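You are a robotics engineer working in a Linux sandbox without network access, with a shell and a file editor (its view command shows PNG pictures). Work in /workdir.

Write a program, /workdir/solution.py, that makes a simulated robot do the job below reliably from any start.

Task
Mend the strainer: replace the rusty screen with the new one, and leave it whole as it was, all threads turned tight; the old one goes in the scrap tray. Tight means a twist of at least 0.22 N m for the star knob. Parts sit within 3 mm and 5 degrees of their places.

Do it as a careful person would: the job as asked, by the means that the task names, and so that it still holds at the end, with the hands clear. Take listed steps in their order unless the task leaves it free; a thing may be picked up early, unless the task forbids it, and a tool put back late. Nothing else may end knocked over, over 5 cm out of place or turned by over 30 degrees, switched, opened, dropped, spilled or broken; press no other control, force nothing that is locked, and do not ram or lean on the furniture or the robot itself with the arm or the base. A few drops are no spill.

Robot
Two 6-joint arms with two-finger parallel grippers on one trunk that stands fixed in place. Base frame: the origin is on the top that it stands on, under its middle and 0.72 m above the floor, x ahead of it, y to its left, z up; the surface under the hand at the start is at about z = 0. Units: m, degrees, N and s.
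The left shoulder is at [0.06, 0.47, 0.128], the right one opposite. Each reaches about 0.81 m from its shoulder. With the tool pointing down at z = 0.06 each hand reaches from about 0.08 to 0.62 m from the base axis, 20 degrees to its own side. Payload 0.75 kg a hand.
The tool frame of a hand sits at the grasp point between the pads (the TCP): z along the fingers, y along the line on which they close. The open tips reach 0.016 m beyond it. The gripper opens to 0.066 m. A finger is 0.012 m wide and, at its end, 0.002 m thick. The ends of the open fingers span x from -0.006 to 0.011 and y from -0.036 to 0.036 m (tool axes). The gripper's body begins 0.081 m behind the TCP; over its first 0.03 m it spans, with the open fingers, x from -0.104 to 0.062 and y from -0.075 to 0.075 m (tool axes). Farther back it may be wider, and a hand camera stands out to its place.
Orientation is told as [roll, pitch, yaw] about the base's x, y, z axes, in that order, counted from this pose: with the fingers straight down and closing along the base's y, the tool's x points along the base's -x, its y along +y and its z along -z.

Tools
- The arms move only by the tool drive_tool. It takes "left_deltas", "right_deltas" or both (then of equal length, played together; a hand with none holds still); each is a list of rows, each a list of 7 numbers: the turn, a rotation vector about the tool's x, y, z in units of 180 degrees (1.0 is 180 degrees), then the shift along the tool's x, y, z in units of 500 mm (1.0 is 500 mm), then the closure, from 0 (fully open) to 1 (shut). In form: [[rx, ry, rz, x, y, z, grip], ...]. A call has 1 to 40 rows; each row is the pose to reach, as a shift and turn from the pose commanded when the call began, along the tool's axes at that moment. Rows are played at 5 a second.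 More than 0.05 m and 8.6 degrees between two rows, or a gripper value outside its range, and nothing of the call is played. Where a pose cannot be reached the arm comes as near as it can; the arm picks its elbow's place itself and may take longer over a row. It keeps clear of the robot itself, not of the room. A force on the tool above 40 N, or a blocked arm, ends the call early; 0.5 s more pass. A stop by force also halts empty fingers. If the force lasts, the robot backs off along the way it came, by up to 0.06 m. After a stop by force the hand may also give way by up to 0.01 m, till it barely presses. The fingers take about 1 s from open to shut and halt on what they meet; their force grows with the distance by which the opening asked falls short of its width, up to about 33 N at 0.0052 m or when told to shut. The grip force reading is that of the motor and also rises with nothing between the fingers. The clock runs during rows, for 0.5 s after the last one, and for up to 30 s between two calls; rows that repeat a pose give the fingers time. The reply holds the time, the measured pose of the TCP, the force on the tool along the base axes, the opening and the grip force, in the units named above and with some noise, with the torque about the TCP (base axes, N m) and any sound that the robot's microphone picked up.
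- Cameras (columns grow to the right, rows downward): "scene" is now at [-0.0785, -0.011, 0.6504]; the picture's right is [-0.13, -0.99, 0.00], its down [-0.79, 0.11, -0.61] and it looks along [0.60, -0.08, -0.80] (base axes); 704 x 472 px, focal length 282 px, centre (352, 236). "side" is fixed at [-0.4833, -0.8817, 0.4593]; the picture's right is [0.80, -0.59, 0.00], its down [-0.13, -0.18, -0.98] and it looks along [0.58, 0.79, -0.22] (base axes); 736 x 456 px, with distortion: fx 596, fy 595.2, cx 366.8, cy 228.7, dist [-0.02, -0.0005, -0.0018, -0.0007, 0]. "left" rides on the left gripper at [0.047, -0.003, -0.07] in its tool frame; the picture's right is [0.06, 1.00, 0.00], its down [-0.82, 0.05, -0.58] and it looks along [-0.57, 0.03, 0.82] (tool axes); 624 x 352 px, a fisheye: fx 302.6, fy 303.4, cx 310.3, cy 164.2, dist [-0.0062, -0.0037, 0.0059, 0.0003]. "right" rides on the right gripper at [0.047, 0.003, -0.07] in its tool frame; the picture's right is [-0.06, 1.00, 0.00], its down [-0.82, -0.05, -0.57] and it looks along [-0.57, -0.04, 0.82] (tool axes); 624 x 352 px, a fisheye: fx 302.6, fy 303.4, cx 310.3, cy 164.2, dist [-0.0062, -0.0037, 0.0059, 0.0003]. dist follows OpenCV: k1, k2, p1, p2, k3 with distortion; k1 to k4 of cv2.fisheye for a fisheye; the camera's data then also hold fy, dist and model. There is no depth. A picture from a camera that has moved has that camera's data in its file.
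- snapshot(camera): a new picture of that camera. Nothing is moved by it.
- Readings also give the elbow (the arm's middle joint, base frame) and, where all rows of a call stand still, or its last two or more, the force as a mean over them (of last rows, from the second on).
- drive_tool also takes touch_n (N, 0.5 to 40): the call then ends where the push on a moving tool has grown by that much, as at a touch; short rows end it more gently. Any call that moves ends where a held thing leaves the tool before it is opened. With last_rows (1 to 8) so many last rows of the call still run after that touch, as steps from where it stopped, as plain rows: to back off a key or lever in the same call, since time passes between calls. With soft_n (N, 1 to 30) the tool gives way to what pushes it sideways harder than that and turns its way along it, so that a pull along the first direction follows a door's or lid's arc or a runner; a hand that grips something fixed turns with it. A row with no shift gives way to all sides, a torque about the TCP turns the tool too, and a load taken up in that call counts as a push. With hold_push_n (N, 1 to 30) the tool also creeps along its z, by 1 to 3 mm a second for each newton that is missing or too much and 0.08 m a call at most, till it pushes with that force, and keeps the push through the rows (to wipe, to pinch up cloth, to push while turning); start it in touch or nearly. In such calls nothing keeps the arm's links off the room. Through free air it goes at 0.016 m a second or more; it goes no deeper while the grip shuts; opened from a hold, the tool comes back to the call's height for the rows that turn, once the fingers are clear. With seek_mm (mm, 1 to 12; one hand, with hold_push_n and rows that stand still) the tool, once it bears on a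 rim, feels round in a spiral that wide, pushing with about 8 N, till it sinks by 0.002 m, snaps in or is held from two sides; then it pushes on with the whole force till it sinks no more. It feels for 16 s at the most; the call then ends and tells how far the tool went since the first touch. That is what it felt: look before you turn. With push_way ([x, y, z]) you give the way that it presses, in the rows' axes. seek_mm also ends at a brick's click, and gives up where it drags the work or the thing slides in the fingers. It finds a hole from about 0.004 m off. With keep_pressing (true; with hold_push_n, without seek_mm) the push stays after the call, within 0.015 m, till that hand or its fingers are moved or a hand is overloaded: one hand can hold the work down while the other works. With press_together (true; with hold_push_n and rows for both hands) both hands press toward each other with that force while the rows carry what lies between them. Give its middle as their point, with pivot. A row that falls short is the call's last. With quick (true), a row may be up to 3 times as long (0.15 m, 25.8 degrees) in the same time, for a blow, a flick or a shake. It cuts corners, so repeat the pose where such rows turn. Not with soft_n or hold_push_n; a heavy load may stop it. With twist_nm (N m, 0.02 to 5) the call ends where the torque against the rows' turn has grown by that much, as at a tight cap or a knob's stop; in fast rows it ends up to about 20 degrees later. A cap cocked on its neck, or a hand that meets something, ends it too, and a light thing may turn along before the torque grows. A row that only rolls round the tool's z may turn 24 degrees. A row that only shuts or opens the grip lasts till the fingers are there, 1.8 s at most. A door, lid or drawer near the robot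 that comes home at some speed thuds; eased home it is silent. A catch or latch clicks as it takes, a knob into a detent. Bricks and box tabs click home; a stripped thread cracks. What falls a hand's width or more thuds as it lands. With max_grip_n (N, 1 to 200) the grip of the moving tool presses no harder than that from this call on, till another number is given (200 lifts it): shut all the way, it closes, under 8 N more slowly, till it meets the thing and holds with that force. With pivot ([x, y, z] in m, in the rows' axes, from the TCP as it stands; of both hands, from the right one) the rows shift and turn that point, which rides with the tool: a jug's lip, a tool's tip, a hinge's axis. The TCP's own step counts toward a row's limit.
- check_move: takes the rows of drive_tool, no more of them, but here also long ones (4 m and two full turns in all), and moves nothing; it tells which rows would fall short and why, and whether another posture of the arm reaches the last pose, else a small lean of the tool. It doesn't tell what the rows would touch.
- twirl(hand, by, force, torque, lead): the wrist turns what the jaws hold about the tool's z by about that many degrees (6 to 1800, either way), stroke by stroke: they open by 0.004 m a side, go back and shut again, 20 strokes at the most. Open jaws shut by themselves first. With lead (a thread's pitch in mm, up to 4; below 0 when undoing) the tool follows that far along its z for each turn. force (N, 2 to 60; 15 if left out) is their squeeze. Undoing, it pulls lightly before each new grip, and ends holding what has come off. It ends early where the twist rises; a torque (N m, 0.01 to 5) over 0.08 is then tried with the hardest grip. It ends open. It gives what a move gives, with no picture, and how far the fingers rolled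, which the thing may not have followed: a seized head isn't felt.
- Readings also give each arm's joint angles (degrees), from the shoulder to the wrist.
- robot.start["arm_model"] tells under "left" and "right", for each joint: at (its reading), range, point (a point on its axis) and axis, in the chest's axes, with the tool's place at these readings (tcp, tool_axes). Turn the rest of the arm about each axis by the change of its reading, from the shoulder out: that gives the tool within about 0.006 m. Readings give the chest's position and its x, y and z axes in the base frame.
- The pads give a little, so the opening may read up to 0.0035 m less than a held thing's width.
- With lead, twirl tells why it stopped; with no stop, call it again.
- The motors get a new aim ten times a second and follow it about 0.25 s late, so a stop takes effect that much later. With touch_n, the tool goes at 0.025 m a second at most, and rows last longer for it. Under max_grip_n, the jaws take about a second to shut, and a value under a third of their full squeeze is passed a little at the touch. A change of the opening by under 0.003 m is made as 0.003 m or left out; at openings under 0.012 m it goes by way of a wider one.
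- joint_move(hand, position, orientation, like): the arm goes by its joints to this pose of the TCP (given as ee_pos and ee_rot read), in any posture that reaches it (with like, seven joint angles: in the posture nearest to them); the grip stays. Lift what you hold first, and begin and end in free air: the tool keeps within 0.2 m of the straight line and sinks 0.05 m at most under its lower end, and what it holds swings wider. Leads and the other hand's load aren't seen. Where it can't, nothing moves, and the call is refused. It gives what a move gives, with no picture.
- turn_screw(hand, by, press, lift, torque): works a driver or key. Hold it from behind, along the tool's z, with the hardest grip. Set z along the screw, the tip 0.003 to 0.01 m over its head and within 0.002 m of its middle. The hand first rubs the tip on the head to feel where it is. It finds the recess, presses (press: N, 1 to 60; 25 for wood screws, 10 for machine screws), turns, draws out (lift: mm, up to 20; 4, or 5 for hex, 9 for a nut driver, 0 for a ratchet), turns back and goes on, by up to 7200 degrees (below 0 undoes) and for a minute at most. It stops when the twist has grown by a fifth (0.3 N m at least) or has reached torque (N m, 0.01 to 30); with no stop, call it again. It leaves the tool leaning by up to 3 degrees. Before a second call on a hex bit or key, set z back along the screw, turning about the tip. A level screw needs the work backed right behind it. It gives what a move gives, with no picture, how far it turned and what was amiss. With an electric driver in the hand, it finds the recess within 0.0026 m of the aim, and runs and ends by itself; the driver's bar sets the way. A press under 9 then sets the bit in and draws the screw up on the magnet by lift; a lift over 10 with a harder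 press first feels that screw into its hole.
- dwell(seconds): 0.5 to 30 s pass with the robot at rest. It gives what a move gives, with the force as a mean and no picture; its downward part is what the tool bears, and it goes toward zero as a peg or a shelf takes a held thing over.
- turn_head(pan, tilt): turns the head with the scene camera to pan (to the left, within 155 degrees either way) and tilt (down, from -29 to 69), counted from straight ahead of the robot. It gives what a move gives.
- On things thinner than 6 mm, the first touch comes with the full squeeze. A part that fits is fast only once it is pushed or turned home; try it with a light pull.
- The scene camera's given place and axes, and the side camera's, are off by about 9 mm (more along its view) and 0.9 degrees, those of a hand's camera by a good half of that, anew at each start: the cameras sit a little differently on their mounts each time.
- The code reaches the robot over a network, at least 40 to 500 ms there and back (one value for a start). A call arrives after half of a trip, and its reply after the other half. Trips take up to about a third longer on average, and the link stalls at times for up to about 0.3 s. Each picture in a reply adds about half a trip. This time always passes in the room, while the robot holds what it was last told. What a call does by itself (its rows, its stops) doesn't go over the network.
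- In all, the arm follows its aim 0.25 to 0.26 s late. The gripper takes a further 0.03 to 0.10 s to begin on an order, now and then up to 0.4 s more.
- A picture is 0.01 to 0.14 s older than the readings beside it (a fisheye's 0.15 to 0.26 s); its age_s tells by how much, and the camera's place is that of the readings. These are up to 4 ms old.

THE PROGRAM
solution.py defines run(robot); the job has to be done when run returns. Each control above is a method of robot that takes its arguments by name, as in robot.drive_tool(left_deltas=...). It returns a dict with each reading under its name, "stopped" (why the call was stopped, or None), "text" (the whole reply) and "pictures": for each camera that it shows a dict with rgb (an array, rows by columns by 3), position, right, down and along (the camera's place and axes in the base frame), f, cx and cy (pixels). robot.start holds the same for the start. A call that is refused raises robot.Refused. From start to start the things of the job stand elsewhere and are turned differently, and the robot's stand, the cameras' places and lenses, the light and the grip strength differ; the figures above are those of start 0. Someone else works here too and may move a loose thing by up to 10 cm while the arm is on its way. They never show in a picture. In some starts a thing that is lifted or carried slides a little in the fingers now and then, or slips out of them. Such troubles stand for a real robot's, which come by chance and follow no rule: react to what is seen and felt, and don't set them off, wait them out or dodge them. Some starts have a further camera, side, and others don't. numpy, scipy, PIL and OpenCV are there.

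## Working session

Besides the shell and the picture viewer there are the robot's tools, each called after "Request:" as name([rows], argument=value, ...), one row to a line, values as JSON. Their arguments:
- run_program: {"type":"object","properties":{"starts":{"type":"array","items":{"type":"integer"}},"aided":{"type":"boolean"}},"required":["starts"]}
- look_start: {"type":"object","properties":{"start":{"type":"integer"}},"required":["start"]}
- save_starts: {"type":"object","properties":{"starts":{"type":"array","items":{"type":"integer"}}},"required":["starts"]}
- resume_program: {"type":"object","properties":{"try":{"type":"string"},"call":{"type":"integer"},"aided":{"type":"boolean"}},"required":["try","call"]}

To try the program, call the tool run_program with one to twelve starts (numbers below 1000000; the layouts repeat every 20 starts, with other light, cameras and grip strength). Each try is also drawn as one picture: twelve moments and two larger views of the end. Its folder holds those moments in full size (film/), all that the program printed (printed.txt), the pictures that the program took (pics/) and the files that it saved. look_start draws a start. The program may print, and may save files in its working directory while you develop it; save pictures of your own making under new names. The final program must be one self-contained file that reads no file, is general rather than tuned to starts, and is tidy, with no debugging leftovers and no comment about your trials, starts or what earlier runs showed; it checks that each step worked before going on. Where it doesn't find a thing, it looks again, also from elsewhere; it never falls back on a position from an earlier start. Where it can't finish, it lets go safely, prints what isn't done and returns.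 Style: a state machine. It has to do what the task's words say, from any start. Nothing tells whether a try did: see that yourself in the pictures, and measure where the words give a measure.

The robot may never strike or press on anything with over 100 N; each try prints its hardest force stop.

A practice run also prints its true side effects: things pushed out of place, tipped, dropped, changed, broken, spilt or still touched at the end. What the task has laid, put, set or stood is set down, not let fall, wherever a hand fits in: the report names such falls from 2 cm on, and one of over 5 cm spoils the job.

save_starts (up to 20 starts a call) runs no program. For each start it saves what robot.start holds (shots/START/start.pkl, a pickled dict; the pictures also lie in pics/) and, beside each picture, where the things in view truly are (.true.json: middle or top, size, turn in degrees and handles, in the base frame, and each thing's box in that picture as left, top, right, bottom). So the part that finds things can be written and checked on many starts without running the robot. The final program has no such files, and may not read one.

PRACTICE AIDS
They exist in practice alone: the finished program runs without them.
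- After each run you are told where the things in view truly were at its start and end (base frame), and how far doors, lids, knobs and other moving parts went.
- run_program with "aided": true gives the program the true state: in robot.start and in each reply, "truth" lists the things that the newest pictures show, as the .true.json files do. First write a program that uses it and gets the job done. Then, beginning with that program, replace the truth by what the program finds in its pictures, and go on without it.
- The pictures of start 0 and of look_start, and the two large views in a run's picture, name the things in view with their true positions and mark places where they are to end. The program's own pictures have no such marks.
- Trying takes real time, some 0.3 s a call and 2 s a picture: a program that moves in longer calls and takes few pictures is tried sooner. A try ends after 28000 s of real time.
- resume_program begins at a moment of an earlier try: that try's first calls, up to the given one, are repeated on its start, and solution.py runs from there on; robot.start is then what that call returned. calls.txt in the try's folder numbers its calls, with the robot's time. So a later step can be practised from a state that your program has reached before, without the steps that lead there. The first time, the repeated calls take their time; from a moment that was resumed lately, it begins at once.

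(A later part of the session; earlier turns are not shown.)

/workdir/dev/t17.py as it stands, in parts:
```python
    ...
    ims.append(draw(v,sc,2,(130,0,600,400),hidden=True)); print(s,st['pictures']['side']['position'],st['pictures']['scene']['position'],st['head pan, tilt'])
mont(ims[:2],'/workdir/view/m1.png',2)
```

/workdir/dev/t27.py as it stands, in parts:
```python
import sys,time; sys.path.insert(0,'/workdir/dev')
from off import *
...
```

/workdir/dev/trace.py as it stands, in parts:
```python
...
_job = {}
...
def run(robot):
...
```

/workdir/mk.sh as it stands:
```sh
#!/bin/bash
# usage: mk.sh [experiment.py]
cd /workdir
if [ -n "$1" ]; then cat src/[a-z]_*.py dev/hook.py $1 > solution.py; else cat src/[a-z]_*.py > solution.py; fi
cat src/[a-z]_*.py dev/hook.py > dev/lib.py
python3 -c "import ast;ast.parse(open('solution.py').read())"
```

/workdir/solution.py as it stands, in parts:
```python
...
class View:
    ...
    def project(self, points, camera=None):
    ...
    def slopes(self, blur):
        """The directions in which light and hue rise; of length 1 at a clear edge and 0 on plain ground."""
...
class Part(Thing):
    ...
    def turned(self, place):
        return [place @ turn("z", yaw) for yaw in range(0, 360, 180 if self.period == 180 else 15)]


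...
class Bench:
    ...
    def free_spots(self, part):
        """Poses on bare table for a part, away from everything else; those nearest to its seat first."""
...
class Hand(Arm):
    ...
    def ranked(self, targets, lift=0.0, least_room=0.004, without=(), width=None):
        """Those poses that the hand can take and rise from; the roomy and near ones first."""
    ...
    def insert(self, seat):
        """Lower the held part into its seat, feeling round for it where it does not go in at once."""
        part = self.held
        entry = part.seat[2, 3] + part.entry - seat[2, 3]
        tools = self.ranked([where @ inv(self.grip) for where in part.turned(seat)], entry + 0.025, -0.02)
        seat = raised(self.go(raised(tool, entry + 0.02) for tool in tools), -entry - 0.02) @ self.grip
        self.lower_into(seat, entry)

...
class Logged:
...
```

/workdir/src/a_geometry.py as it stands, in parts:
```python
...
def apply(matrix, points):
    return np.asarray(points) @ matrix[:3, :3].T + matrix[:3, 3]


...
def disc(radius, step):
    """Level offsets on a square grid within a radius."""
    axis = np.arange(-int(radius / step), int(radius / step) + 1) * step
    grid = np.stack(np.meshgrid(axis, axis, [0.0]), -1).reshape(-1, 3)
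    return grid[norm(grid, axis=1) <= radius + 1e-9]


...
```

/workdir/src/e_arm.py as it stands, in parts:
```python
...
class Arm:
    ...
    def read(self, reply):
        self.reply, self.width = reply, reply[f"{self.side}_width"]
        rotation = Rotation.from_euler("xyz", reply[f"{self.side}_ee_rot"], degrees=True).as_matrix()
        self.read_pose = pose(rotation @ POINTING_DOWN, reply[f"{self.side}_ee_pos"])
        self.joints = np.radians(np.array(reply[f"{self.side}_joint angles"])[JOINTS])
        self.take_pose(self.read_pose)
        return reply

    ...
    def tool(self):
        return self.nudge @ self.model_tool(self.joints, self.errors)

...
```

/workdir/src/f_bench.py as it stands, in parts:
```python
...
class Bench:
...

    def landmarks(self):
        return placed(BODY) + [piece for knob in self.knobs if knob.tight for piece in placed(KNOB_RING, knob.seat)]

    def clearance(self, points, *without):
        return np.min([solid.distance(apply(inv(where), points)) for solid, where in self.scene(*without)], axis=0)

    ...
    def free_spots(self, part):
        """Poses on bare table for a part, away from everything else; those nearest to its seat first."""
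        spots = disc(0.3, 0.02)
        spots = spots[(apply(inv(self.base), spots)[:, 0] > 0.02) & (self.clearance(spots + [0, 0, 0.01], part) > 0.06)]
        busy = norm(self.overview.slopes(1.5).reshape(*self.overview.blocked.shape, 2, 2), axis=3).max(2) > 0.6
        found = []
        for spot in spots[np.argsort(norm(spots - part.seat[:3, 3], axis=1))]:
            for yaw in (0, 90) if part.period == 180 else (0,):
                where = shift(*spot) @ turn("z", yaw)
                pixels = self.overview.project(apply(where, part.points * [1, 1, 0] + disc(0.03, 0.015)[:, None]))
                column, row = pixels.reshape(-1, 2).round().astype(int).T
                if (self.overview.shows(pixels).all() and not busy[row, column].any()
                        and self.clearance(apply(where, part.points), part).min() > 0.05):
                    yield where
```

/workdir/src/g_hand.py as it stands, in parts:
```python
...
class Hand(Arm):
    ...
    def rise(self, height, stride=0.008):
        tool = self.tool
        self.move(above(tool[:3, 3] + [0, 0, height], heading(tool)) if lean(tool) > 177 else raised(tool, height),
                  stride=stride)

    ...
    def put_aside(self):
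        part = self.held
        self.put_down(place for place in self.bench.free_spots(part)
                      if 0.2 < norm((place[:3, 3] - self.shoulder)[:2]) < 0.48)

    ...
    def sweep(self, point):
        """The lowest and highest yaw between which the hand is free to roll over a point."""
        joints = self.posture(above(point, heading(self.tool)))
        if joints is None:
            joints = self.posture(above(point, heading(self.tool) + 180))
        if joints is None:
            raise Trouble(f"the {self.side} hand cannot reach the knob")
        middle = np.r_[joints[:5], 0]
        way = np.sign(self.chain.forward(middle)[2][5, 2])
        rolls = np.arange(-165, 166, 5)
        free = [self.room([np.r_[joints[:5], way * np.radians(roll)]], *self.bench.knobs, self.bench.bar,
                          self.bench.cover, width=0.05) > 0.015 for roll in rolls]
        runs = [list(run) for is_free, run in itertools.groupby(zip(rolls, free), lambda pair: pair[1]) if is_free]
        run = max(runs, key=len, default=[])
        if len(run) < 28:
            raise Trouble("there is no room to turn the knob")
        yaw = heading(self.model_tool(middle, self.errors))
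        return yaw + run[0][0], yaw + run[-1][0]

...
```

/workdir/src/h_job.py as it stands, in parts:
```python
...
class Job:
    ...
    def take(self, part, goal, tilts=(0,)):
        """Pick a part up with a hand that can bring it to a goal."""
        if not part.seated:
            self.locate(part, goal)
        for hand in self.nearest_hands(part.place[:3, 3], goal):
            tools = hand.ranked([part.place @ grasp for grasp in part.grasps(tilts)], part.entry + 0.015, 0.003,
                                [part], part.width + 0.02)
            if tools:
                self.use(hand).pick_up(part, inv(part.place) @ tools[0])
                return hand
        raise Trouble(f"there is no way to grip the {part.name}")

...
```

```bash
            hand.set_opening(0, max_grip_n=200)
            if not hand.holds(knob):
                raise Trouble(f"the fingers missed the {knob.name}")
            nearly_home = knob.turns + stroke > knob.THREAD - 360
            hand.nudge_by(rolled(-stroke, 6 if nearly_home else 16), twist_nm=0.15)
            turned = (yaw - heading(hand.tool) + 15) % 360 - 15
            knob.turns += turned
            free_twist = np.median(free_twists) if free_twists else 0.06
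            if (hand.reply["stopped"] or self.twist(hand) > free_twist + 0.12) and self.tighten(hand, free_twist):
                break
            if knob.turns > knob.THREAD + 1500:
                knob.turns = knob.THREAD
                raise Trouble(f"the {knob.name} does not get tight")
            if not nearly_home:
                free_twists.append(self.twist(hand))
            hand.set_opening(0.048, rolled((yaw - heading(hand.command) + 15) % 360 - 15, 22))
        hand.set_opening(0.05)
        hand.rise(0.05)
        knob.turns, knob.tight = knob.THREAD, True
        knob.place = knob.on_thread

    @staticmethod
    def twist(hand):
        return hand.reply[f"{hand.side}_torque"][2]

    def tighten(self, hand, free_twist):
        """Turn on in small steps until the twist is there. False where the knob only runs on."""
        twists = []
        for _ in range(12):
            hand.nudge_by([turn("z", 2)] * 3)
            twists.append(self.twist(hand) - free_twist)
            if len(twists) > 1 and np.mean(twists[-2:]) > TIGHT_TWIST:
                return True
        return False

    # -- trouble and the end

    def recover(self):
        """Get the working hand empty and up into free air."""
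        hand = self.hand
        if hand.parked or self.bench.overview is None:
            return
        if hand.held and hand.holds(hand.held):
            hand.rise(0.02)
            hand.put_aside()
        else:
            hand.held = None
            hand.set_opening(max(hand.width, 0.05))
            hand.rise(0.04)

    def withdraw(self):
        for hand in self.hands:
            hand.park()


def steps_of(job):
    bench = job.bench
    return [("look over the bench", job.survey),
            *((f"unscrew the {knob.name}", partial(job.unscrew, knob)) for knob in bench.knobs[::-1]),
            ("lift off the clamp bar", partial(job.remove, bench.bar)),
            ("lift off the cover", partial(job.remove, bench.cover)),
            ("scrap the rusty screen", job.scrap),
            ("put in the new screen", partial(job.fit, bench.new_screen)),
            ("put on the cover", partial(job.fit, bench.cover)),
            ("put on the clamp bar", partial(job.fit, bench.bar)),
            *((f"screw on the {knob.name}", partial(job.screw_on, knob)) for knob in bench.knobs),
            ("take the hands away", job.withdraw)]


class State(enum.Enum):
    WORKING, RECOVERING, GIVING_UP, FINISHED = range(4)


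def run(robot):
    job = Job(robot)
    steps, state, failures = steps_of(job), State.WORKING, 0
    while state is not State.FINISHED:
        try:
            if state is State.WORKING:
                name, step = steps[0]
                step()
                print(f"done: {name}")
                steps, failures = steps[1:], 0
                state = State.WORKING if steps else State.FINISHED
            elif state is State.RECOVERING:
                job.recover()
                state = State.WORKING
            else:
                state = State.FINISHED
                print("not done: " + "; ".join(name for name, _ in steps))
                job.recover()
                job.withdraw()
        except (Trouble, robot.Refused) as trouble:
            print(f"trouble: {trouble}")
            failures += 1
            if state is not State.FINISHED:
                state = State.RECOVERING if failures < 8 else State.GIVING_UP
E
sed -i 's/^import copy$/import copy\nimport enum\nimport itertools\nfrom functools import partial/' src/a_geometry.py
cat > dev/trace.py <<'E'
# ---- dev trace
import time, traceback
_job = {}
def _truth_of(h, part):
    names = {'cover': 'strainer cover'}.get(part.name, 'star knob' if 'knob' in part.name else part.name)
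    for e in h.robot.log[::-1][:3]:
        t = [x for x in truth(e[2], names) if 'centre' in x] if 'truth' in e[2] else []
        if t and 'c' in _job: return [((np.array(x['centre']) - _job['c']) * 1000).round().astype(int).tolist() + [x['yaw'], x['tilt']] for x in t]
def P(r, *a):
    if r.live: print(len(r.log) - 1, 't%d' % _job.get('clock', 0), *a, file=_job['f'], flush=True)
def wrap_m(cls, name, fn):
    old = getattr(cls, name); static = isinstance(cls.__dict__[name], staticmethod)
    def g(*a, **k):
        out = old(*a, **k); fn(out, *a, **k); return out
    setattr(cls, name, staticmethod(g) if static else g)
def mm(x): return None if x is None else (np.asarray(x) * 1000).round(1)
def pz(w): return None if w is None else f'{mm(w[:3, 3])} h{heading(w):.1f} l{lean(w):.1f}'
def _read(out, s, reply): _job['clock'] = reply.get('clock', 0)
wrap_m(Arm, 'read', _read)
wrap_m(Arm, 'settle', lambda o, s, t, w, p=EYE, **k: P(s.robot, 'settle', o, mm(s.off(t, p))))
wrap_m(Hand, 'go', lambda o, s, *a, **k: P(s.robot, s.side, 'go', pz(o), 'off', mm(s.off(o)), 'w', s.width))
wrap_m(Hand, 'sink', lambda o, s, t, *a: P(s.robot, 'sink', mm(s.off(t)), 'F', s.reply[s.side + '_ft_force']))
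wrap_m(Hand, 'lift', lambda o, s, p: P(s.robot, 'lift', p.name, 'grip', pz(s.grip), 'w', s.width))
wrap_m(Hand, 'regauge', lambda o, s: P(s.robot, 'regauge', o, pz(s.grip), 'part', pz(s.tool @ s.grip), _truth_of(s, s.held)))
wrap_m(Hand, 'lower_into', lambda o, s, seat, e: P(s.robot, 'in seat', mm((s.tool @ s.grip - seat)[:3, 3]), 'F', s.reply[s.side + '_ft_force'], _truth_of(s, s.held)))
wrap_m(Hand, 'sweep', lambda o, s, p: P(s.robot, 'sweep', np.round(o)))
wrap_m(Job, 'caught', lambda o, s: P(s.robot, 'caught', o, pz(s.tool)))
wrap_m(Job, 'twist', lambda o, s: P(s.robot, 'twist', o, 'yaw %.1f' % heading(s.tool), mm(s.tool[:3, 3]), s.reply['stopped'] or ''))
wrap_m(Bench, 'spot', lambda o, s, v, t, *a, **k: P(_job['r'], 'spot', t.name, pz(o), _job.get('score')))
wrap_m(Bench, 'confirm', lambda o, s, v, t, e, *a, **k: P(_job['r'], 'confirm', t.name, pz(o), _job.get('score'), _job.get('fit'), _truth_of(_job['job'].hand, t)))
wrap_m(Arm, 'sight', lambda o, s, *a: P(s.robot, 'sight', o, _job.get('fit'), 'nudge', mm((s.nudge @ s.tool - s.tool)[:3, 3])))
wrap_m(Job, '__init__', lambda o, s, r: _job.update(job=s))
_search, _fit_pose, _run = search, fit_pose, run
def search(*a):
    o = _search(*a); _job['score'] = round(float(o[0]), 2); return o
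def fit_pose(*a):
    o = _fit_pose(*a); _job['fit'] = (o.agreeing, round(o.share, 2)); return o
_print = print
def print(*a, **k):
    if 'file' in k: return _print(*a, **k)
    if _job['r'].live:
        if not a[0].startswith('done'): _print(len(_job['r'].log) - 1, *a)
        P(_job['r'], '##', *a)
REPLAY = (None, 0)
def run(robot):
    r = _job['r'] = Logged(robot, *REPLAY); _job['f'] = open('trace.txt', 'w'); t0 = time.time()
    t = truth(r.start, 'strainer cover')
    if t: _job['c'] = np.array(t[0]['centre']) * [1, 1, 0]
    try: _run(r)
    except Exception: _print(traceback.format_exc()[-900:])
    finally:
        r.save(); _print('calls', len(r.log), 'clock', _job.get('clock'), 'real %d' % (time.time() - t0), 'cpu %d' % time.process_time())
E
./mk.sh dev/trace.py; python3 -m pyflakes solution.py 2>&1 | head
```

```text
python3.13: No module named pyflakes
```

Request:
run_program(starts=[8,6], aided=true)

```text
start 8: the program ran to its end; ended at 313 s after 118 calls; force stops 0; side effects: none; picture: runs/016_start8/film.png
truly, at the start (base frame, m): new screen middle [0.232, 0.284, 0.034], turned 98.0 degrees; strainer cover middle [0.2, 0.0, 0.075], turned -90.0 degrees; clamp bar middle [0.2, 0.0, 0.1], turned -90.0 degrees; star knob middle [0.2, 0.056, 0.118], turned -90.0 degrees; star knob middle [0.2, -0.056, 0.118], turned -90.0 degrees; scrap tray top [0.29, -0.225, 0.004], turned -90.0 degrees; scrap tray middle [0.29, -0.225, 0.015], turned -90.0 degrees; leaflet middle [0.494, 0.037, 0.133], turned -93.0 degrees; burner cap middle [0.16, -0.36, 0.009], turned -102.0 degrees
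truly, at the end (base frame, m): new screen middle [0.232, 0.284, 0.034], turned 98.0 degrees; strainer cover middle [0.2, 0.0, 0.075], turned -90.0 degrees; clamp bar middle [0.2, 0.0, 0.1], turned -90.0 degrees; star knob middle [0.078, 0.077, 0.012], turned 136.0 degrees; star knob middle [0.082, -0.08, 0.012], turned 135.0 degrees; scrap tray top [0.29, -0.225, 0.004], turned -90.0 degrees; burner cap middle [0.16, -0.36, 0.009], turned -102.0 degrees; scrap tray middle [0.29, -0.225, 0.015], turned -90.0 degrees
103 trouble: there is no way to grip the clamp bar
105 trouble: there is no way to grip the clamp bar
107 trouble: there is no way to grip the clamp bar
109 trouble: there is no way to grip the clamp bar
111 trouble: there is no way to grip the clamp bar
113 trouble: there is no way to grip the clamp bar
115 trouble: there is no way to grip the clamp bar
117 trouble: there is no way to grip the clamp bar
117 not done: lift off the clamp bar; lift off the cover; scrap the rusty screen; put in the new screen; put on the cover; put on the clamp bar; screw on the left star knob; screw on the right star knob; take the hands away
118 trouble: the left arm cannot reach
calls 119 clock 312.9 real 259 cpu 25

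start 6: the program ran to its end; ended at 334 s after 145 calls; force stops 0; side effects: st bar is still touched; picture: runs/016_start6/film.png
truly, at the start (base frame, m): new screen middle [0.165, 0.168, 0.034], turned 9.0 degrees; strainer cover middle [0.1, 0.05, 0.075], turned -90.0 degrees; clamp bar middle [0.1, 0.05, 0.1], turned -90.0 degrees; star knob middle [0.1, 0.106, 0.118], turned -90.0 degrees; star knob middle [0.1, -0.006, 0.118], turned -90.0 degrees; scrap tray top [0.19, -0.175, 0.004], turned -90.0 degrees; leaflet middle [0.331, 0.158, 0.133], turned -83.0 degrees; burner cap middle [0.06, -0.31, 0.009], turned -102.0 degrees; scrap tray middle [0.19, -0.175, 0.015], turned -90.0 degrees
truly, at the end (base frame, m): new screen middle [0.165, 0.168, 0.034], turned 9.0 degrees; strainer cover middle [0.1, 0.05, 0.075], turned -90.0 degrees; clamp bar middle [0.099, 0.053, 0.273], turned -90.0 degrees; star knob middle [0.061, 0.228, 0.012], turned 136.0 degrees; star knob middle [0.021, -0.129, 0.012], turned -180.0 degrees; scrap tray top [0.19, -0.175, 0.004], turned -90.0 degrees; leaflet middle [0.331, 0.158, 0.133], turned -83.0 degrees; burner cap middle [0.06, -0.31, 0.009], turned -102.0 degrees; scrap tray middle [0.19, -0.175, 0.015], turned -90.0 degrees
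126 trouble: there is no way to grip the clamp bar
138 trouble: the left hand finds no free way
139 trouble: the left hand finds no free way
140 trouble: the left hand finds no free way
141 trouble: the left hand finds no free way
142 trouble: the left hand finds no free way
143 trouble: the left hand finds no free way
144 trouble: the left hand finds no free way
144 not done: lift off the clamp bar; lift off the cover; scrap the rusty screen; put in the new screen; put on the cover; put on the clamp bar; screw on the left star knob; screw on the right star knob; take the hands away
145 trouble: the left hand finds no free way
calls 146 clock 334.3 real 277 cpu 19
```

```bash
cd /workdir; cut -c1-200 runs/016_start8/trace.txt | head -48; echo; tail -32 runs/016_start6/trace.txt | cut -c1-200; ls -la --time-style=full-iso runs/016_start8/log.pkl runs/016_start6/log.pkl
```

```text
6 t5 spot scrap tray [  98.4 -239.7    0. ] h-0.0 l0.0 0.86
7 t5 spot leaflet [325.5  27.    0. ] h-3.0 l0.0 0.5
8 t5 spot new screen [ 32.8 292.9   0. ] h-0.0 l0.0 0.27
8 t5 ## done: look over the bench
9 t34 right go [-30.   0. 240.] h-0.0 l180.0 off [-2.8  0.1 -1.7] w 0.066
10 t34 sight True (154, 0.95) nudge [ 0. -0. -0.]
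11 t38 right go [-34.5 -59.7 240. ] h60.0 l180.0 off [ 0.7  2.4 -4. ] w 0.066
12 t38 sight True (195, 0.9) nudge [-0.1 -0.1  0.1]
13 t43 right go [ 45.5 -26.2 190. ] h150.0 l180.0 off [ 0.4 -0.9 -5.5] w 0.066
14 t43 sight True (170, 0.89) nudge [-0.3  0.   0. ]
15 t47 right go [ 45.1  37.9 190. ] h-140.0 l180.0 off [ 0.3  1.5 -3.6] w 0.066
16 t47 sight True (198, 0.91) nudge [-0.1 -0.1 -0.1]
18 t51 right go [ 10.  -56.  179.9] h180.0 l180.0 off [0.5 0.5 1.1] w 0.066
19 t51 sight True (184, 0.9) nudge [ 0.1 -0.1  0.3]
19 t51 sweep [-93. 237.]
22 t63 right go [  0.  -56.  159.9] h-90.0 l180.0 off [-0.4 -0.   0. ] w 0.051
23 t63 sight True (78, 0.96) nudge [0.4 0.  0.8]
24 t66 settle 0 [ 0.3 -0.4 -0.4]
25 t68 sink [-0.   0.2  1.5] F [0.6, 1.3, 3.9]
44 t132 caught True [ -0.  -56.5 136. ] h-150.5 l179.9
49 t144 caught False [  1.9 -55.9 141.5] h-150.3 l179.2
50 t145 lift right star knob grip [-1.6 -1.  19.5] h90.6 l179.2 w 0.0312
51 t149 right go [-118.1  -80.3   34.5] h-164.4 l179.2 off [ 0.5 -0.1 -2.1] w 0.0312
55 t155 sight False (0, 0.0) nudge [0. 0. 0.]
55 t155 confirm right star knob [-118.6  -79.    -0.3] h105.0 l0.0 0.68 (34, 1.0) [[0, 56, 118, -90.0, 0], [-118, -80, 12, 135.0, 0]]
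55 t155 ## done: unscrew the right star knob
57 t168 right go [ -19.2 -350.   330. ] h-0.0 l180.0 off [-3.8 -3.5  4.2] w 0.0512
58 t173 left go [-30.   0. 240.] h-0.0 l180.0 off [-0.3 -2.8 -8.3] w 0.066
59 t173 sight True (144, 0.92) nudge [ 0. -0. -0.]
60 t177 left go [-34.5  59.7 240. ] h-60.0 l180.0 off [ 0.3  0.  -2.2] w 0.066
61 t177 sight True (172, 0.89) nudge [ 0.1 -0.1 -0.2]
62 t182 left go [ 45.5  26.2 190. ] h-150.0 l180.0 off [ 1.2 -0.9 -3.2] w 0.066
63 t182 sight True (129, 0.88) nudge [0.  0.  0.1]
64 t186 left go [ 45.1 -37.9 190. ] h140.0 l180.0 off [ 1.2 -0.8 -1.5] w 0.066
65 t186 sight True (165, 0.92) nudge [-0.2  0.1  0.2]
67 t191 left go [ 10.   56.  179.9] h180.0 l180.0 off [0.2 0.7 4.8] w 0.066
68 t191 sight True (165, 0.9) nudge [ 0.3  0.2 -0.3]
68 t191 sweep [-233.   97.]
70 t195 left go [  0.   56.  159.9] h150.0 l180.0 off [-1.1  1.1  0.8] w 0.051
71 t195 sight True (83, 0.92) nudge [0.5 0.1 0.7]
73 t200 settle 1 [-0.2  0.5 -1.2]
74 t202 sink [-0.1  0.   0.4] F [0.9, -1.5, 4.4]
93 t267 caught True [  0.7  57.4 132.7] h89.8 l178.6
97 t278 caught False [ -0.2  57.8 144.3] h89.7 l179.7
98 t279 lift left star knob grip [ 1.9 -0.2 19.5] h90.5 l179.7 w 0.0312
99 t283 left go [-119.7   81.8   34.5] h75.5 l179.7 off [-1.7 -1.2  1.9] w 0.0312
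103 t289 sight True (44, 0.9) nudge [ 0.1 -0.1  0.4]
103 t289 confirm left star knob [-121.6   77.3   -0.1] h-15.2 l0.0 0.71 (34, 1.0) [[-122, 77, 12, 136.0, 0], [-118, -80, 12, 135.0, 0]]

78 t196 left go [ 34.5 -59.7 190. ] h120.0 l180.0 off [ 2.2  1.3 -4.9] w 0.0659
79 t196 sight True (158, 0.84) nudge [0. 0. 0.]
81 t200 left go [  8.7  51.  179.9] h150.0 l180.0 off [ 0.7 -2.2  2.3] w 0.0659
82 t200 sight True (88, 0.96) nudge [0.2 0.1 0.2]
82 t200 sweep [-248.   82.]
84 t203 left go [  0.   56.  159.9] h150.0 l180.0 off [ 0.9 -0.6  0.3] w 0.051
85 t203 sight True (76, 0.93) nudge [ 0.6 -0.2  0.8]
86 t205 settle 0 [-0.2 -0.2 -0.4]
87 t207 sink [-0.4  0.5  1.4] F [0.8, -1.4, 4.0]
110 t270 caught True [  1.1  55.9 133. ] h29.8 l179.1
116 t280 caught True [  1.1  55.8 133.9] h30.0 l179.6
120 t290 caught False [  1.5  56.7 147.3] h30.5 l180.0
121 t291 lift left star knob grip [ 1.6  0.1 19.5] h90.5 l180.0 w 0.0309
122 t295 left go [-38.4 180.3  34.5] h15.5 l180.0 off [-0.9  0.4 -0.8] w 0.0309
126 t300 sight True (46, 0.75) nudge [-0.1  0.2 -0.2]
126 t300 confirm left star knob [-38.6 178.1  -0.4] h-74.7 l0.0 0.69 (34, 1.0) [[-39, 178, 12, 136.0, 0], [-79, -179, 12, -180.0, 0]]
126 t300 ## done: unscrew the left star knob
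126 t300 ## trouble: there is no way to grip the clamp bar
130 t309 left go [  0.    0.  137.2] h-90.0 l180.0 off [-1.1 -2.9 -4.7] w 0.045
131 t309 sight True (35, 0.9) nudge [ 0.  -0.1 -0. ]
135 t318 settle 3 [-0.1  0.3  0. ]
136 t320 sink [1.1 0.  1.4] F [0.0, -1.3, 4.5]
138 t324 lift clamp bar grip [-0.1 -1.  19.5] h-90.0 l179.9 w 0.0246
138 t324 ## trouble: the left hand finds no free way
139 t325 ## trouble: the left hand finds no free way
140 t327 ## trouble: the left hand finds no free way
141 t328 ## trouble: the left hand finds no free way
142 t330 ## trouble: the left hand finds no free way
143 t331 ## trouble: the left hand finds no free way
144 t332 ## trouble: the left hand finds no free way
144 t332 ## not done: lift off the clamp bar; lift off the cover; scrap the rusty screen; put in the new screen; put on the cover; put on the clamp bar; screw on the left star knob; screw on the right
145 t334 ## trouble: the left hand finds no free way
-rw-r--r-- 1 agent agent 17705468 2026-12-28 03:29:55.686343456 +0000 runs/016_start6/log.pkl
-rw-r--r-- 1 agent agent 16955170 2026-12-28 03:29:37.442342789 +0000 runs/016_start8/log.pkl
```

```bash
cd /workdir; cat > dev/rep.py <<'E'
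"""Replay a run's log through solution.py (built with dev/trace.py) up to a call; gives the job."""
import sys, os, pickle, importlib.util
sys.path.insert(0, '/workdir/dev')
class End(BaseException): pass
def replay(run, upto, verbose=False):
    spec = importlib.util.spec_from_file_location('sol', '/workdir/solution.py'); m = importlib.util.module_from_spec(spec); spec.loader.exec_module(m)
    class R:
        Refused = ValueError
        def __getattr__(s, name):
            def f(**kw): raise End()
            return f
    m.REPLAY = (run, upto); m.Logged.save = lambda s: None
    if verbose: m.P = lambda r, *a: len(r.log) > verbose and print(len(r.log) - 1, *a)
    os.chdir('/tmp')
    try: m.run(R())
    except End: pass
    os.chdir('/workdir')
    return m, m._job['job']
E
cat > dev/t28.py <<'E'
from rep import *
m,job=replay('016_start6',138)
globals().update({k:v for k,v in vars(m).items() if k not in('print','run')})
h=job.hand; b=job.bench
sp=list(b.free_spots(b.bar)); print(len(sp))
for p in sp[:12]:
    print(pz(p), norm((p[:3,3]-h.shoulder)[:2]).round(2), len(h.ranked([w@inv(h.grip) for w in b.bar.turned(p)],0.07,0.012,(),0.045)))
v=b.overview; im=v.rgb[...,::-1].copy()
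busy = norm(v.slopes(1.5).reshape(*v.blocked.shape, 2, 2), axis=3).max(2) > 0.6
im[busy]=(0,0,255)
for p in b.free_spots(b.cover): cv2.circle(im,tuple(v.project(p[:3,3]).round().astype(int).tolist()),1,(255,0,0),-1)
for p in sp: cv2.circle(im,tuple(v.project(p[:3,3]).round().astype(int).tolist()),2,(0,255,0),-1)
cv2.imwrite('view/m1.png',im)
E
python3 dev/t28.py
```

```text
138 trouble: the left hand finds no free way
calls 139 clock 324.2 real 18 cpu 19
0
```

View /workdir/view/m1.png

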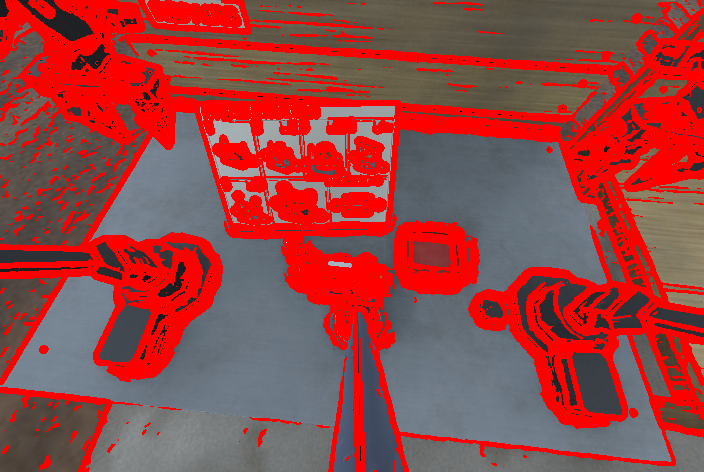

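```bash
cd /workdir; python3 - <<'E'
p='src/f_bench.py'; s=open(p).read()
s=s.replace("spots = spots[(apply(inv(self.base), spots)[:, 0] > 0.02) & (self.clearance(spots + [0, 0, 0.01], part) > 0.06)]","spots = spots[(apply(inv(self.base), spots)[:, 0] > -0.09) & (self.clearance(spots + [0, 0, 0.01], part) > 0.06)]")
s=s.replace("spots = disc(0.3, 0.02)","spots = disc(0.34, 0.02)").replace("max(2) > 0.6\n        found = []\n","max(2) > 0.75\n")
s=s.replace('''    def landmarks(self):''','''    def seated(self):
        return [thing for thing in self.things if isinstance(thing, Part) and thing.seated]

    def landmarks(self):''')
open(p,'w').write(s)
p='src/g_hand.py'; s=open(p).read()
s=s.replace('''*self.bench.knobs, self.bench.bar,
                          self.bench.cover, width=0.05)''','''*self.bench.seated(), width=0.05)''')
open(p,'w').write(s)
p='src/h_job.py'; s=open(p).read()
s=s.replace("                                [part], part.width + 0.02)","                                self.bench.seated() if part.seated else [part], part.width + 0.02)")
s=s.replace('''            hand.rise(0.02)
            hand.put_aside()''','''            hand.rise(np.clip(0.19 - hand.tool[2, 3], 0, 0.02))
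            hand.put_aside()''').replace("            hand.rise(0.04)\n","            hand.rise(np.clip(0.17 - hand.tool[2, 3], 0, 0.045))\n")
open(p,'w').write(s)
E
./mk.sh dev/trace.py; python3 dev/t28.py
```

```text
t[:3, 3]))
                   ~~~~~~~~~^^^^^^^^^^^^^^^^^^^^^^^^
  File "/workdir/solution.py", line 1324, in take
    self.use(hand).pick_up(part, inv(part.place) @ tools[0])
    ~~~~~~~~~~~~~~~~~~~~~~^^^^^^^^^^^^^^^^^^^^^^^^^^^^^^^^^^
  File "/workdir/solution.py", line 1110, in pick_up
    self.reach_for(part, grasp)
    ~~~~~~~~~~~~~~^^^^^^^^^^^^^
  File "/workdir/solution.py", line 1098, in reach_for
    view = self.look()
  File "/workdir/solution.py", line 938, in look
    view = self.picture()
  File "/workdir/solution.py", line 681, in picture
    picture = self.robot.snapshot(camera=self.side)["pictures"][self.side]
              ~~~~~~~~~~~~~~~~~~~^^^^^^^^^^^^^^^^^^
  File "/workdir/solution.py", line 1540, in f
    e = s.old[len(s.log)]; assert e[0] == name, (len(s.log), e[0], name)
                                  ^^^^^^^^^^^^
AssertionError: (129, 'drive_tool', 'snapshot')

calls 129 clock 303.3 real 18 cpu 19
59
[-120.  120.    0.] h-0.0 l0.0 0.31 2
[-120.  140.    0.] h-0.0 l0.0 0.29 2
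[-140.  120.    0.] h-0.0 l0.0 0.31 2
[-180.   60.    0.] h90.0 l0.0 0.38 1
[-180.   80.    0.] h90.0 l0.0 0.37 2
[-140.  140.    0.] h-0.0 l0.0 0.3 2
[-160.  120.    0.] h-0.0 l0.0 0.32 2
[-120.  160.    0.] h-0.0 l0.0 0.27 2
[-180.  100.    0.] h90.0 l0.0 0.35 2
[-200.   60.    0.] h90.0 l0.0 0.39 2
[-160.  140.    0.] h-0.0 l0.0 0.3 2
[-140.  160.    0.] h-0.0 l0.0 0.28 2
```

Request:
run_program(starts=[8,6,0,1,2,9], aided=true)

```text
start 8: the program ran to its end; ended at 368 s after 139 calls; force stops 0; side effects: st cover is still touched; picture: runs/017_start8/film.png
truly, at the start (base frame, m): new screen middle [0.232, 0.284, 0.034], turned 98.0 degrees; strainer cover middle [0.2, 0.0, 0.075], turned -90.0 degrees; clamp bar middle [0.2, 0.0, 0.1], turned -90.0 degrees; star knob middle [0.2, 0.056, 0.118], turned -90.0 degrees; star knob middle [0.2, -0.056, 0.118], turned -90.0 degrees; scrap tray top [0.29, -0.225, 0.004], turned -90.0 degrees; scrap tray middle [0.29, -0.225, 0.015], turned -90.0 degrees; leaflet middle [0.494, 0.037, 0.133], turned -93.0 degrees; burner cap middle [0.16, -0.36, 0.009], turned -102.0 degrees
truly, at the end (base frame, m): new screen middle [0.232, 0.284, 0.034], turned 98.0 degrees; strainer cover middle [0.199, 0.0, 0.179], turned -90.0 degrees; clamp bar middle [0.082, -0.18, 0.007], turned 0.0 degrees; star knob middle [0.081, 0.081, 0.012], turned 135.0 degrees; star knob middle [0.081, -0.061, 0.012], turned 134.0 degrees; rusty screen middle [0.2, 0.0, 0.05], turned -90.0 degrees; scrap tray top [0.29, -0.225, 0.004], turned -90.0 degrees; scrap tray middle [0.29, -0.225, 0.015], turned -90.0 degrees; leaflet middle [0.494, 0.037, 0.133], turned -93.0 degrees; burner cap middle [0.16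, -0.36, 0.009], turned -102.0 degrees
131 trouble: the right hand finds no free way
132 trouble: the right hand finds no free way
133 trouble: the right hand finds no free way
134 trouble: the right hand finds no free way
135 trouble: the right hand finds no free way
136 trouble: the right hand finds no free way
137 trouble: the right hand finds no free way
138 trouble: the right hand finds no free way
138 not done: lift off the cover; scrap the rusty screen; put in the new screen; put on the cover; put on the clamp bar; screw on the left star knob; screw on the right star knob; take the hands away
139 trouble: the right hand finds no free way
calls 140 clock 367.7 real 316 cpu 28

start 6: the program ran to its end; ended at 354 s after 162 calls; force stops 1, the hardest at 47 N; side effects: st cover is still touched; picture: runs/017_start6/film.png
truly, at the start (base frame, m): new screen middle [0.165, 0.168, 0.034], turned 9.0 degrees; strainer cover middle [0.1, 0.05, 0.075], turned -90.0 degrees; clamp bar middle [0.1, 0.05, 0.1], turned -90.0 degrees; star knob middle [0.1, 0.106, 0.118], turned -90.0 degrees; star knob middle [0.1, -0.006, 0.118], turned -90.0 degrees; scrap tray top [0.19, -0.175, 0.004], turned -90.0 degrees; leaflet middle [0.331, 0.158, 0.133], turned -83.0 degrees; burner cap middle [0.06, -0.31, 0.009], turned -102.0 degrees; scrap tray middle [0.19, -0.175, 0.015], turned -90.0 degrees
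truly, at the end (base frame, m): new screen middle [0.165, 0.168, 0.034], turned 9.0 degrees; strainer cover middle [0.1, 0.053, 0.178], turned -90.0 degrees; clamp bar middle [0.02, 0.229, 0.007], turned -180.0 degrees; star knob middle [-0.02, 0.127, 0.012], turned 164.0 degrees; star knob middle [0.05, -0.115, 0.012], turned -88.0 degrees; rusty screen middle [0.1, 0.05, 0.05], turned -90.0 degrees; scrap tray top [0.19, -0.175, 0.004], turned -90.0 degrees; leaflet middle [0.331, 0.158, 0.133], turned -83.0 degrees; scrap tray middle [0.19, -0.175, 0.015], turned -90.0 degrees; burner cap middle [0.06, -0.31, 0.009], turned -102.0 degrees
60 trouble: the right arm was stopped: stopped in row 4 (right hand): the force on the tool passed its limit at 47 N (the readings are from after the stop); the commanded pose is now the measured one
154 trouble: the left hand finds no free way
155 trouble: the left hand finds no free way
156 trouble: the left hand finds no free way
157 trouble: the left hand finds no free way
158 trouble: the left hand finds no free way
159 trouble: the left hand finds no free way
160 trouble: the left hand finds no free way
161 trouble: the left hand finds no free way
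161 not done: lift off the cover; scrap the rusty screen; put in the new screen; put on the cover; put on the clamp bar; screw on the left star knob; screw on the right star knob; take the hands away
162 trouble: the left hand finds no free way
calls 163 clock 354.2 real 303 cpu 22

start 0: the program ran to its end; ended at 7 s after 2 calls; force stops 0; side effects: none; picture: runs/017_start0/film.png
truly, at the start (base frame, m): new screen middle [0.294, 0.133, 0.034], turned -38.0 degrees; strainer cover middle [0.2, 0.1, 0.075], turned -90.0 degrees; clamp bar middle [0.2, 0.1, 0.1], turned -90.0 degrees; star knob middle [0.2, 0.156, 0.118], turned -90.0 degrees; star knob middle [0.2, 0.044, 0.118], turned -90.0 degrees; scrap tray top [0.29, -0.125, 0.004], turned -90.0 degrees; scrap tray middle [0.29, -0.125, 0.015], turned -90.0 degrees; leaflet middle [0.475, 0.19, 0.133], turned -89.0 degrees; burner cap middle [0.16, -0.26, 0.009], turned -102.0 degrees
truly, at the end (base frame, m): new screen middle [0.294, 0.133, 0.034], turned -38.0 degrees; strainer cover middle [0.2, 0.1, 0.075], turned -90.0 degrees; clamp bar middle [0.2, 0.1, 0.1], turned -90.0 degrees; star knob middle [0.2, 0.156, 0.118], turned -90.0 degrees; star knob middle [0.2, 0.044, 0.118], turned -90.0 degrees; scrap tray top [0.29, -0.125, 0.004], turned -90.0 degrees; burner cap middle [0.16, -0.26, 0.009], turned -102.0 degrees; leaflet middle [0.475, 0.19, 0.133], turned -89.0 degrees; scrap tray middle [0.29, -0.125, 0.015], turned -90.0 degrees
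1 trouble: the right arm cannot reach
1 trouble: the right arm cannot reach
1 trouble: the right arm cannot reach
1 trouble: the right arm cannot reach
1 trouble: the right arm cannot reach
1 trouble: the right arm cannot reach
1 trouble: the right arm cannot reach
1 trouble: the right arm cannot reach
1 not done: look over the bench; unscrew the right star knob; unscrew the left star knob; lift off the clamp bar; lift off the cover; scrap the rusty screen; put in the new screen; put on the cover; put on the clamp bar; screw on the left star knob; screw on the right star knob; take the hands away
calls 3 clock 6.8 real 4 cpu 0

start 1: the program ran to its end; ended at 812 s after 368 calls; force stops 0; side effects: none; picture: runs/017_start1/film.png
truly, at the start (base frame, m): new screen middle [0.061, 0.196, 0.034], turned -41.0 degrees; strainer cover middle [0.2, 0.0, 0.075], turned -90.0 degrees; clamp bar middle [0.2, 0.0, 0.1], turned -90.0 degrees; star knob middle [0.2, 0.056, 0.118], turned -90.0 degrees; star knob middle [0.2, -0.056, 0.118], turned -90.0 degrees; scrap tray top [0.29, -0.225, 0.004], turned -90.0 degrees; leaflet middle [0.412, 0.128, 0.133], turned -73.0 degrees; scrap tray middle [0.29, -0.225, 0.015], turned -90.0 degrees; burner cap middle [0.16, -0.36, 0.009], turned -102.0 degrees
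truly, at the end (base frame, m): new screen middle [0.201, -0.001, 0.05], turned -28.0 degrees; strainer cover middle [0.2, 0.0, 0.075], turned -93.0 degrees; clamp bar middle [0.201, -0.001, 0.1], turned -90.0 degrees; star knob middle [0.2, 0.179, 0.012], turned -120.0 degrees; star knob middle [0.083, -0.101, 0.012], turned 120.0 degrees; rusty screen middle [0.292, -0.222, 0.038], turned -121.0 degrees; scrap tray top [0.29, -0.225, 0.004], turned -90.0 degrees; burner cap middle [0.16, -0.36, 0.009], turned -102.0 degrees; scrap tray middle [0.29, -0.225, 0.015], turned -90.0 degrees; leaflet middle [0.412, 0.128, 0.133], turned -73.0 degrees
247 trouble: there is no room to turn the knob
263 trouble: there is no room to turn the knob
279 trouble: there is no room to turn the knob
296 trouble: there is no room to turn the knob
312 trouble: there is no room to turn the knob
329 trouble: there is no room to turn the knob
346 trouble: there is no room to turn the knob
362 trouble: there is no room to turn the knob
362 not done: screw on the left star knob; screw on the right star knob; take the hands away
calls 369 clock 812.1 real 680 cpu 41

start 2: the program ran to its end; ended at 355 s after 147 calls; force stops 5, the hardest at 43 N; side effects: none; picture: runs/017_start2/film.png
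truly, at the start (base frame, m): new screen middle [0.237, 0.174, 0.034], turned 94.0 degrees; strainer cover middle [0.1, 0.1, 0.075], turned -90.0 degrees; clamp bar middle [0.1, 0.1, 0.1], turned -90.0 degrees; star knob middle [0.1, 0.156, 0.118], turned -90.0 degrees; star knob middle [0.1, 0.044, 0.118], turned -90.0 degrees; scrap tray top [0.19, -0.125, 0.004], turned -90.0 degrees; leaflet middle [0.415, 0.122, 0.133], turned -78.0 degrees; burner cap middle [0.06, -0.26, 0.009], turned -102.0 degrees
truly, at the end (base frame, m): new screen middle [0.237, 0.174, 0.034], turned 94.0 degrees; strainer cover middle [0.1, 0.1, 0.075], turned -90.0 degrees; clamp bar middle [0.099, 0.099, 0.1], turned -90.0 degrees; star knob middle [0.1, 0.156, 0.125], turned 30.0 degrees; star knob middle [0.222, 0.018, 0.012], turned 179.0 degrees; scrap tray top [0.19, -0.125, 0.004], turned -90.0 degrees; burner cap middle [0.06, -0.26, 0.009], turned -102.0 degrees; scrap tray middle [0.19, -0.125, 0.015], turned -90.0 degrees; leaflet middle [0.415, 0.122, 0.133], turned -78.0 degrees
101 trouble: the left arm was stopped: stopped in row 4 (left hand): the force on the tool passed its limit at 43 N (the readings are from after the stop); the commanded pose is now the measured one
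102 trouble: the left arm was stopped: stopped in row 3 (left hand): the force on the tool passed its limit at 43 N (the readings are from after the stop); the commanded pose is now the measured one
103 trouble: the left arm was stopped: stopped in row 3 (left hand): the force on the tool passed its limit at 43 N (the readings are from after the stop); the commanded pose is now the measured one
104 trouble: the left arm was stopped: stopped in row 3 (left hand): the force on the tool passed its limit at 42 N (the readings are from after the stop); the commanded pose is now the measured one
105 trouble: the left arm was stopped: stopped in row 4 (left hand): the held thing left the tool; the commanded pose is now the measured one
125 trouble: the left hand finds no free way
136 trouble: the left hand finds no free way
147 trouble: the left hand finds no free way
147 not done: unscrew the left star knob; lift off the clamp bar; lift off the cover; scrap the rusty screen; put in the new screen; put on the cover; put on the clamp bar; screw on the left star knob; screw on the right star knob; take the hands away
calls 148 clock 355.3 real 325 cpu 47

start 9: the program ran to its end; ended at 7 s after 2 calls; force stops 0; side effects: none; picture: runs/017_start9/film.png
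truly, at the start (base frame, m): new screen middle [0.114, 0.105, 0.034], turned -67.0 degrees; strainer cover middle [0.2, 0.1, 0.075], turned -90.0 degrees; clamp bar middle [0.2, 0.1, 0.1], turned -90.0 degrees; star knob middle [0.2, 0.156, 0.118], turned -90.0 degrees; star knob middle [0.2, 0.044, 0.118], turned -90.0 degrees; scrap tray top [0.29, -0.125, 0.004], turned -90.0 degrees; scrap tray middle [0.29, -0.125, 0.015], turned -90.0 degrees; leaflet middle [0.506, 0.099, 0.133], turned -97.0 degrees; burner cap middle [0.16, -0.26, 0.009], turned -102.0 degrees
truly, at the end (base frame, m): new screen middle [0.114, 0.105, 0.034], turned -67.0 degrees; strainer cover middle [0.2, 0.1, 0.075], turned -90.0 degrees; clamp bar middle [0.2, 0.1, 0.1], turned -90.0 degrees; star knob middle [0.2, 0.156, 0.118], turned -90.0 degrees; star knob middle [0.2, 0.044, 0.118], turned -90.0 degrees; scrap tray top [0.29, -0.125, 0.004], turned -90.0 degrees; burner cap middle [0.16, -0.26, 0.009], turned -102.0 degrees; scrap tray middle [0.29, -0.125, 0.015], turned -90.0 degrees
1 trouble: the right arm cannot reach
1 trouble: the right arm cannot reach
1 trouble: the right arm cannot reach
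1 trouble: the right arm cannot reach
1 trouble: the right arm cannot reach
1 trouble: the right arm cannot reach
1 trouble: the right arm cannot reach
1 trouble: the right arm cannot reach
1 not done: look over the bench; unscrew the right star knob; unscrew the left star knob; lift off the clamp bar; lift off the cover; scrap the rusty screen; put in the new screen; put on the cover; put on the clamp bar; screw on the left star knob; screw on the right star knob; take the hands away
calls 3 clock 6.5 real 4 cpu 0
```

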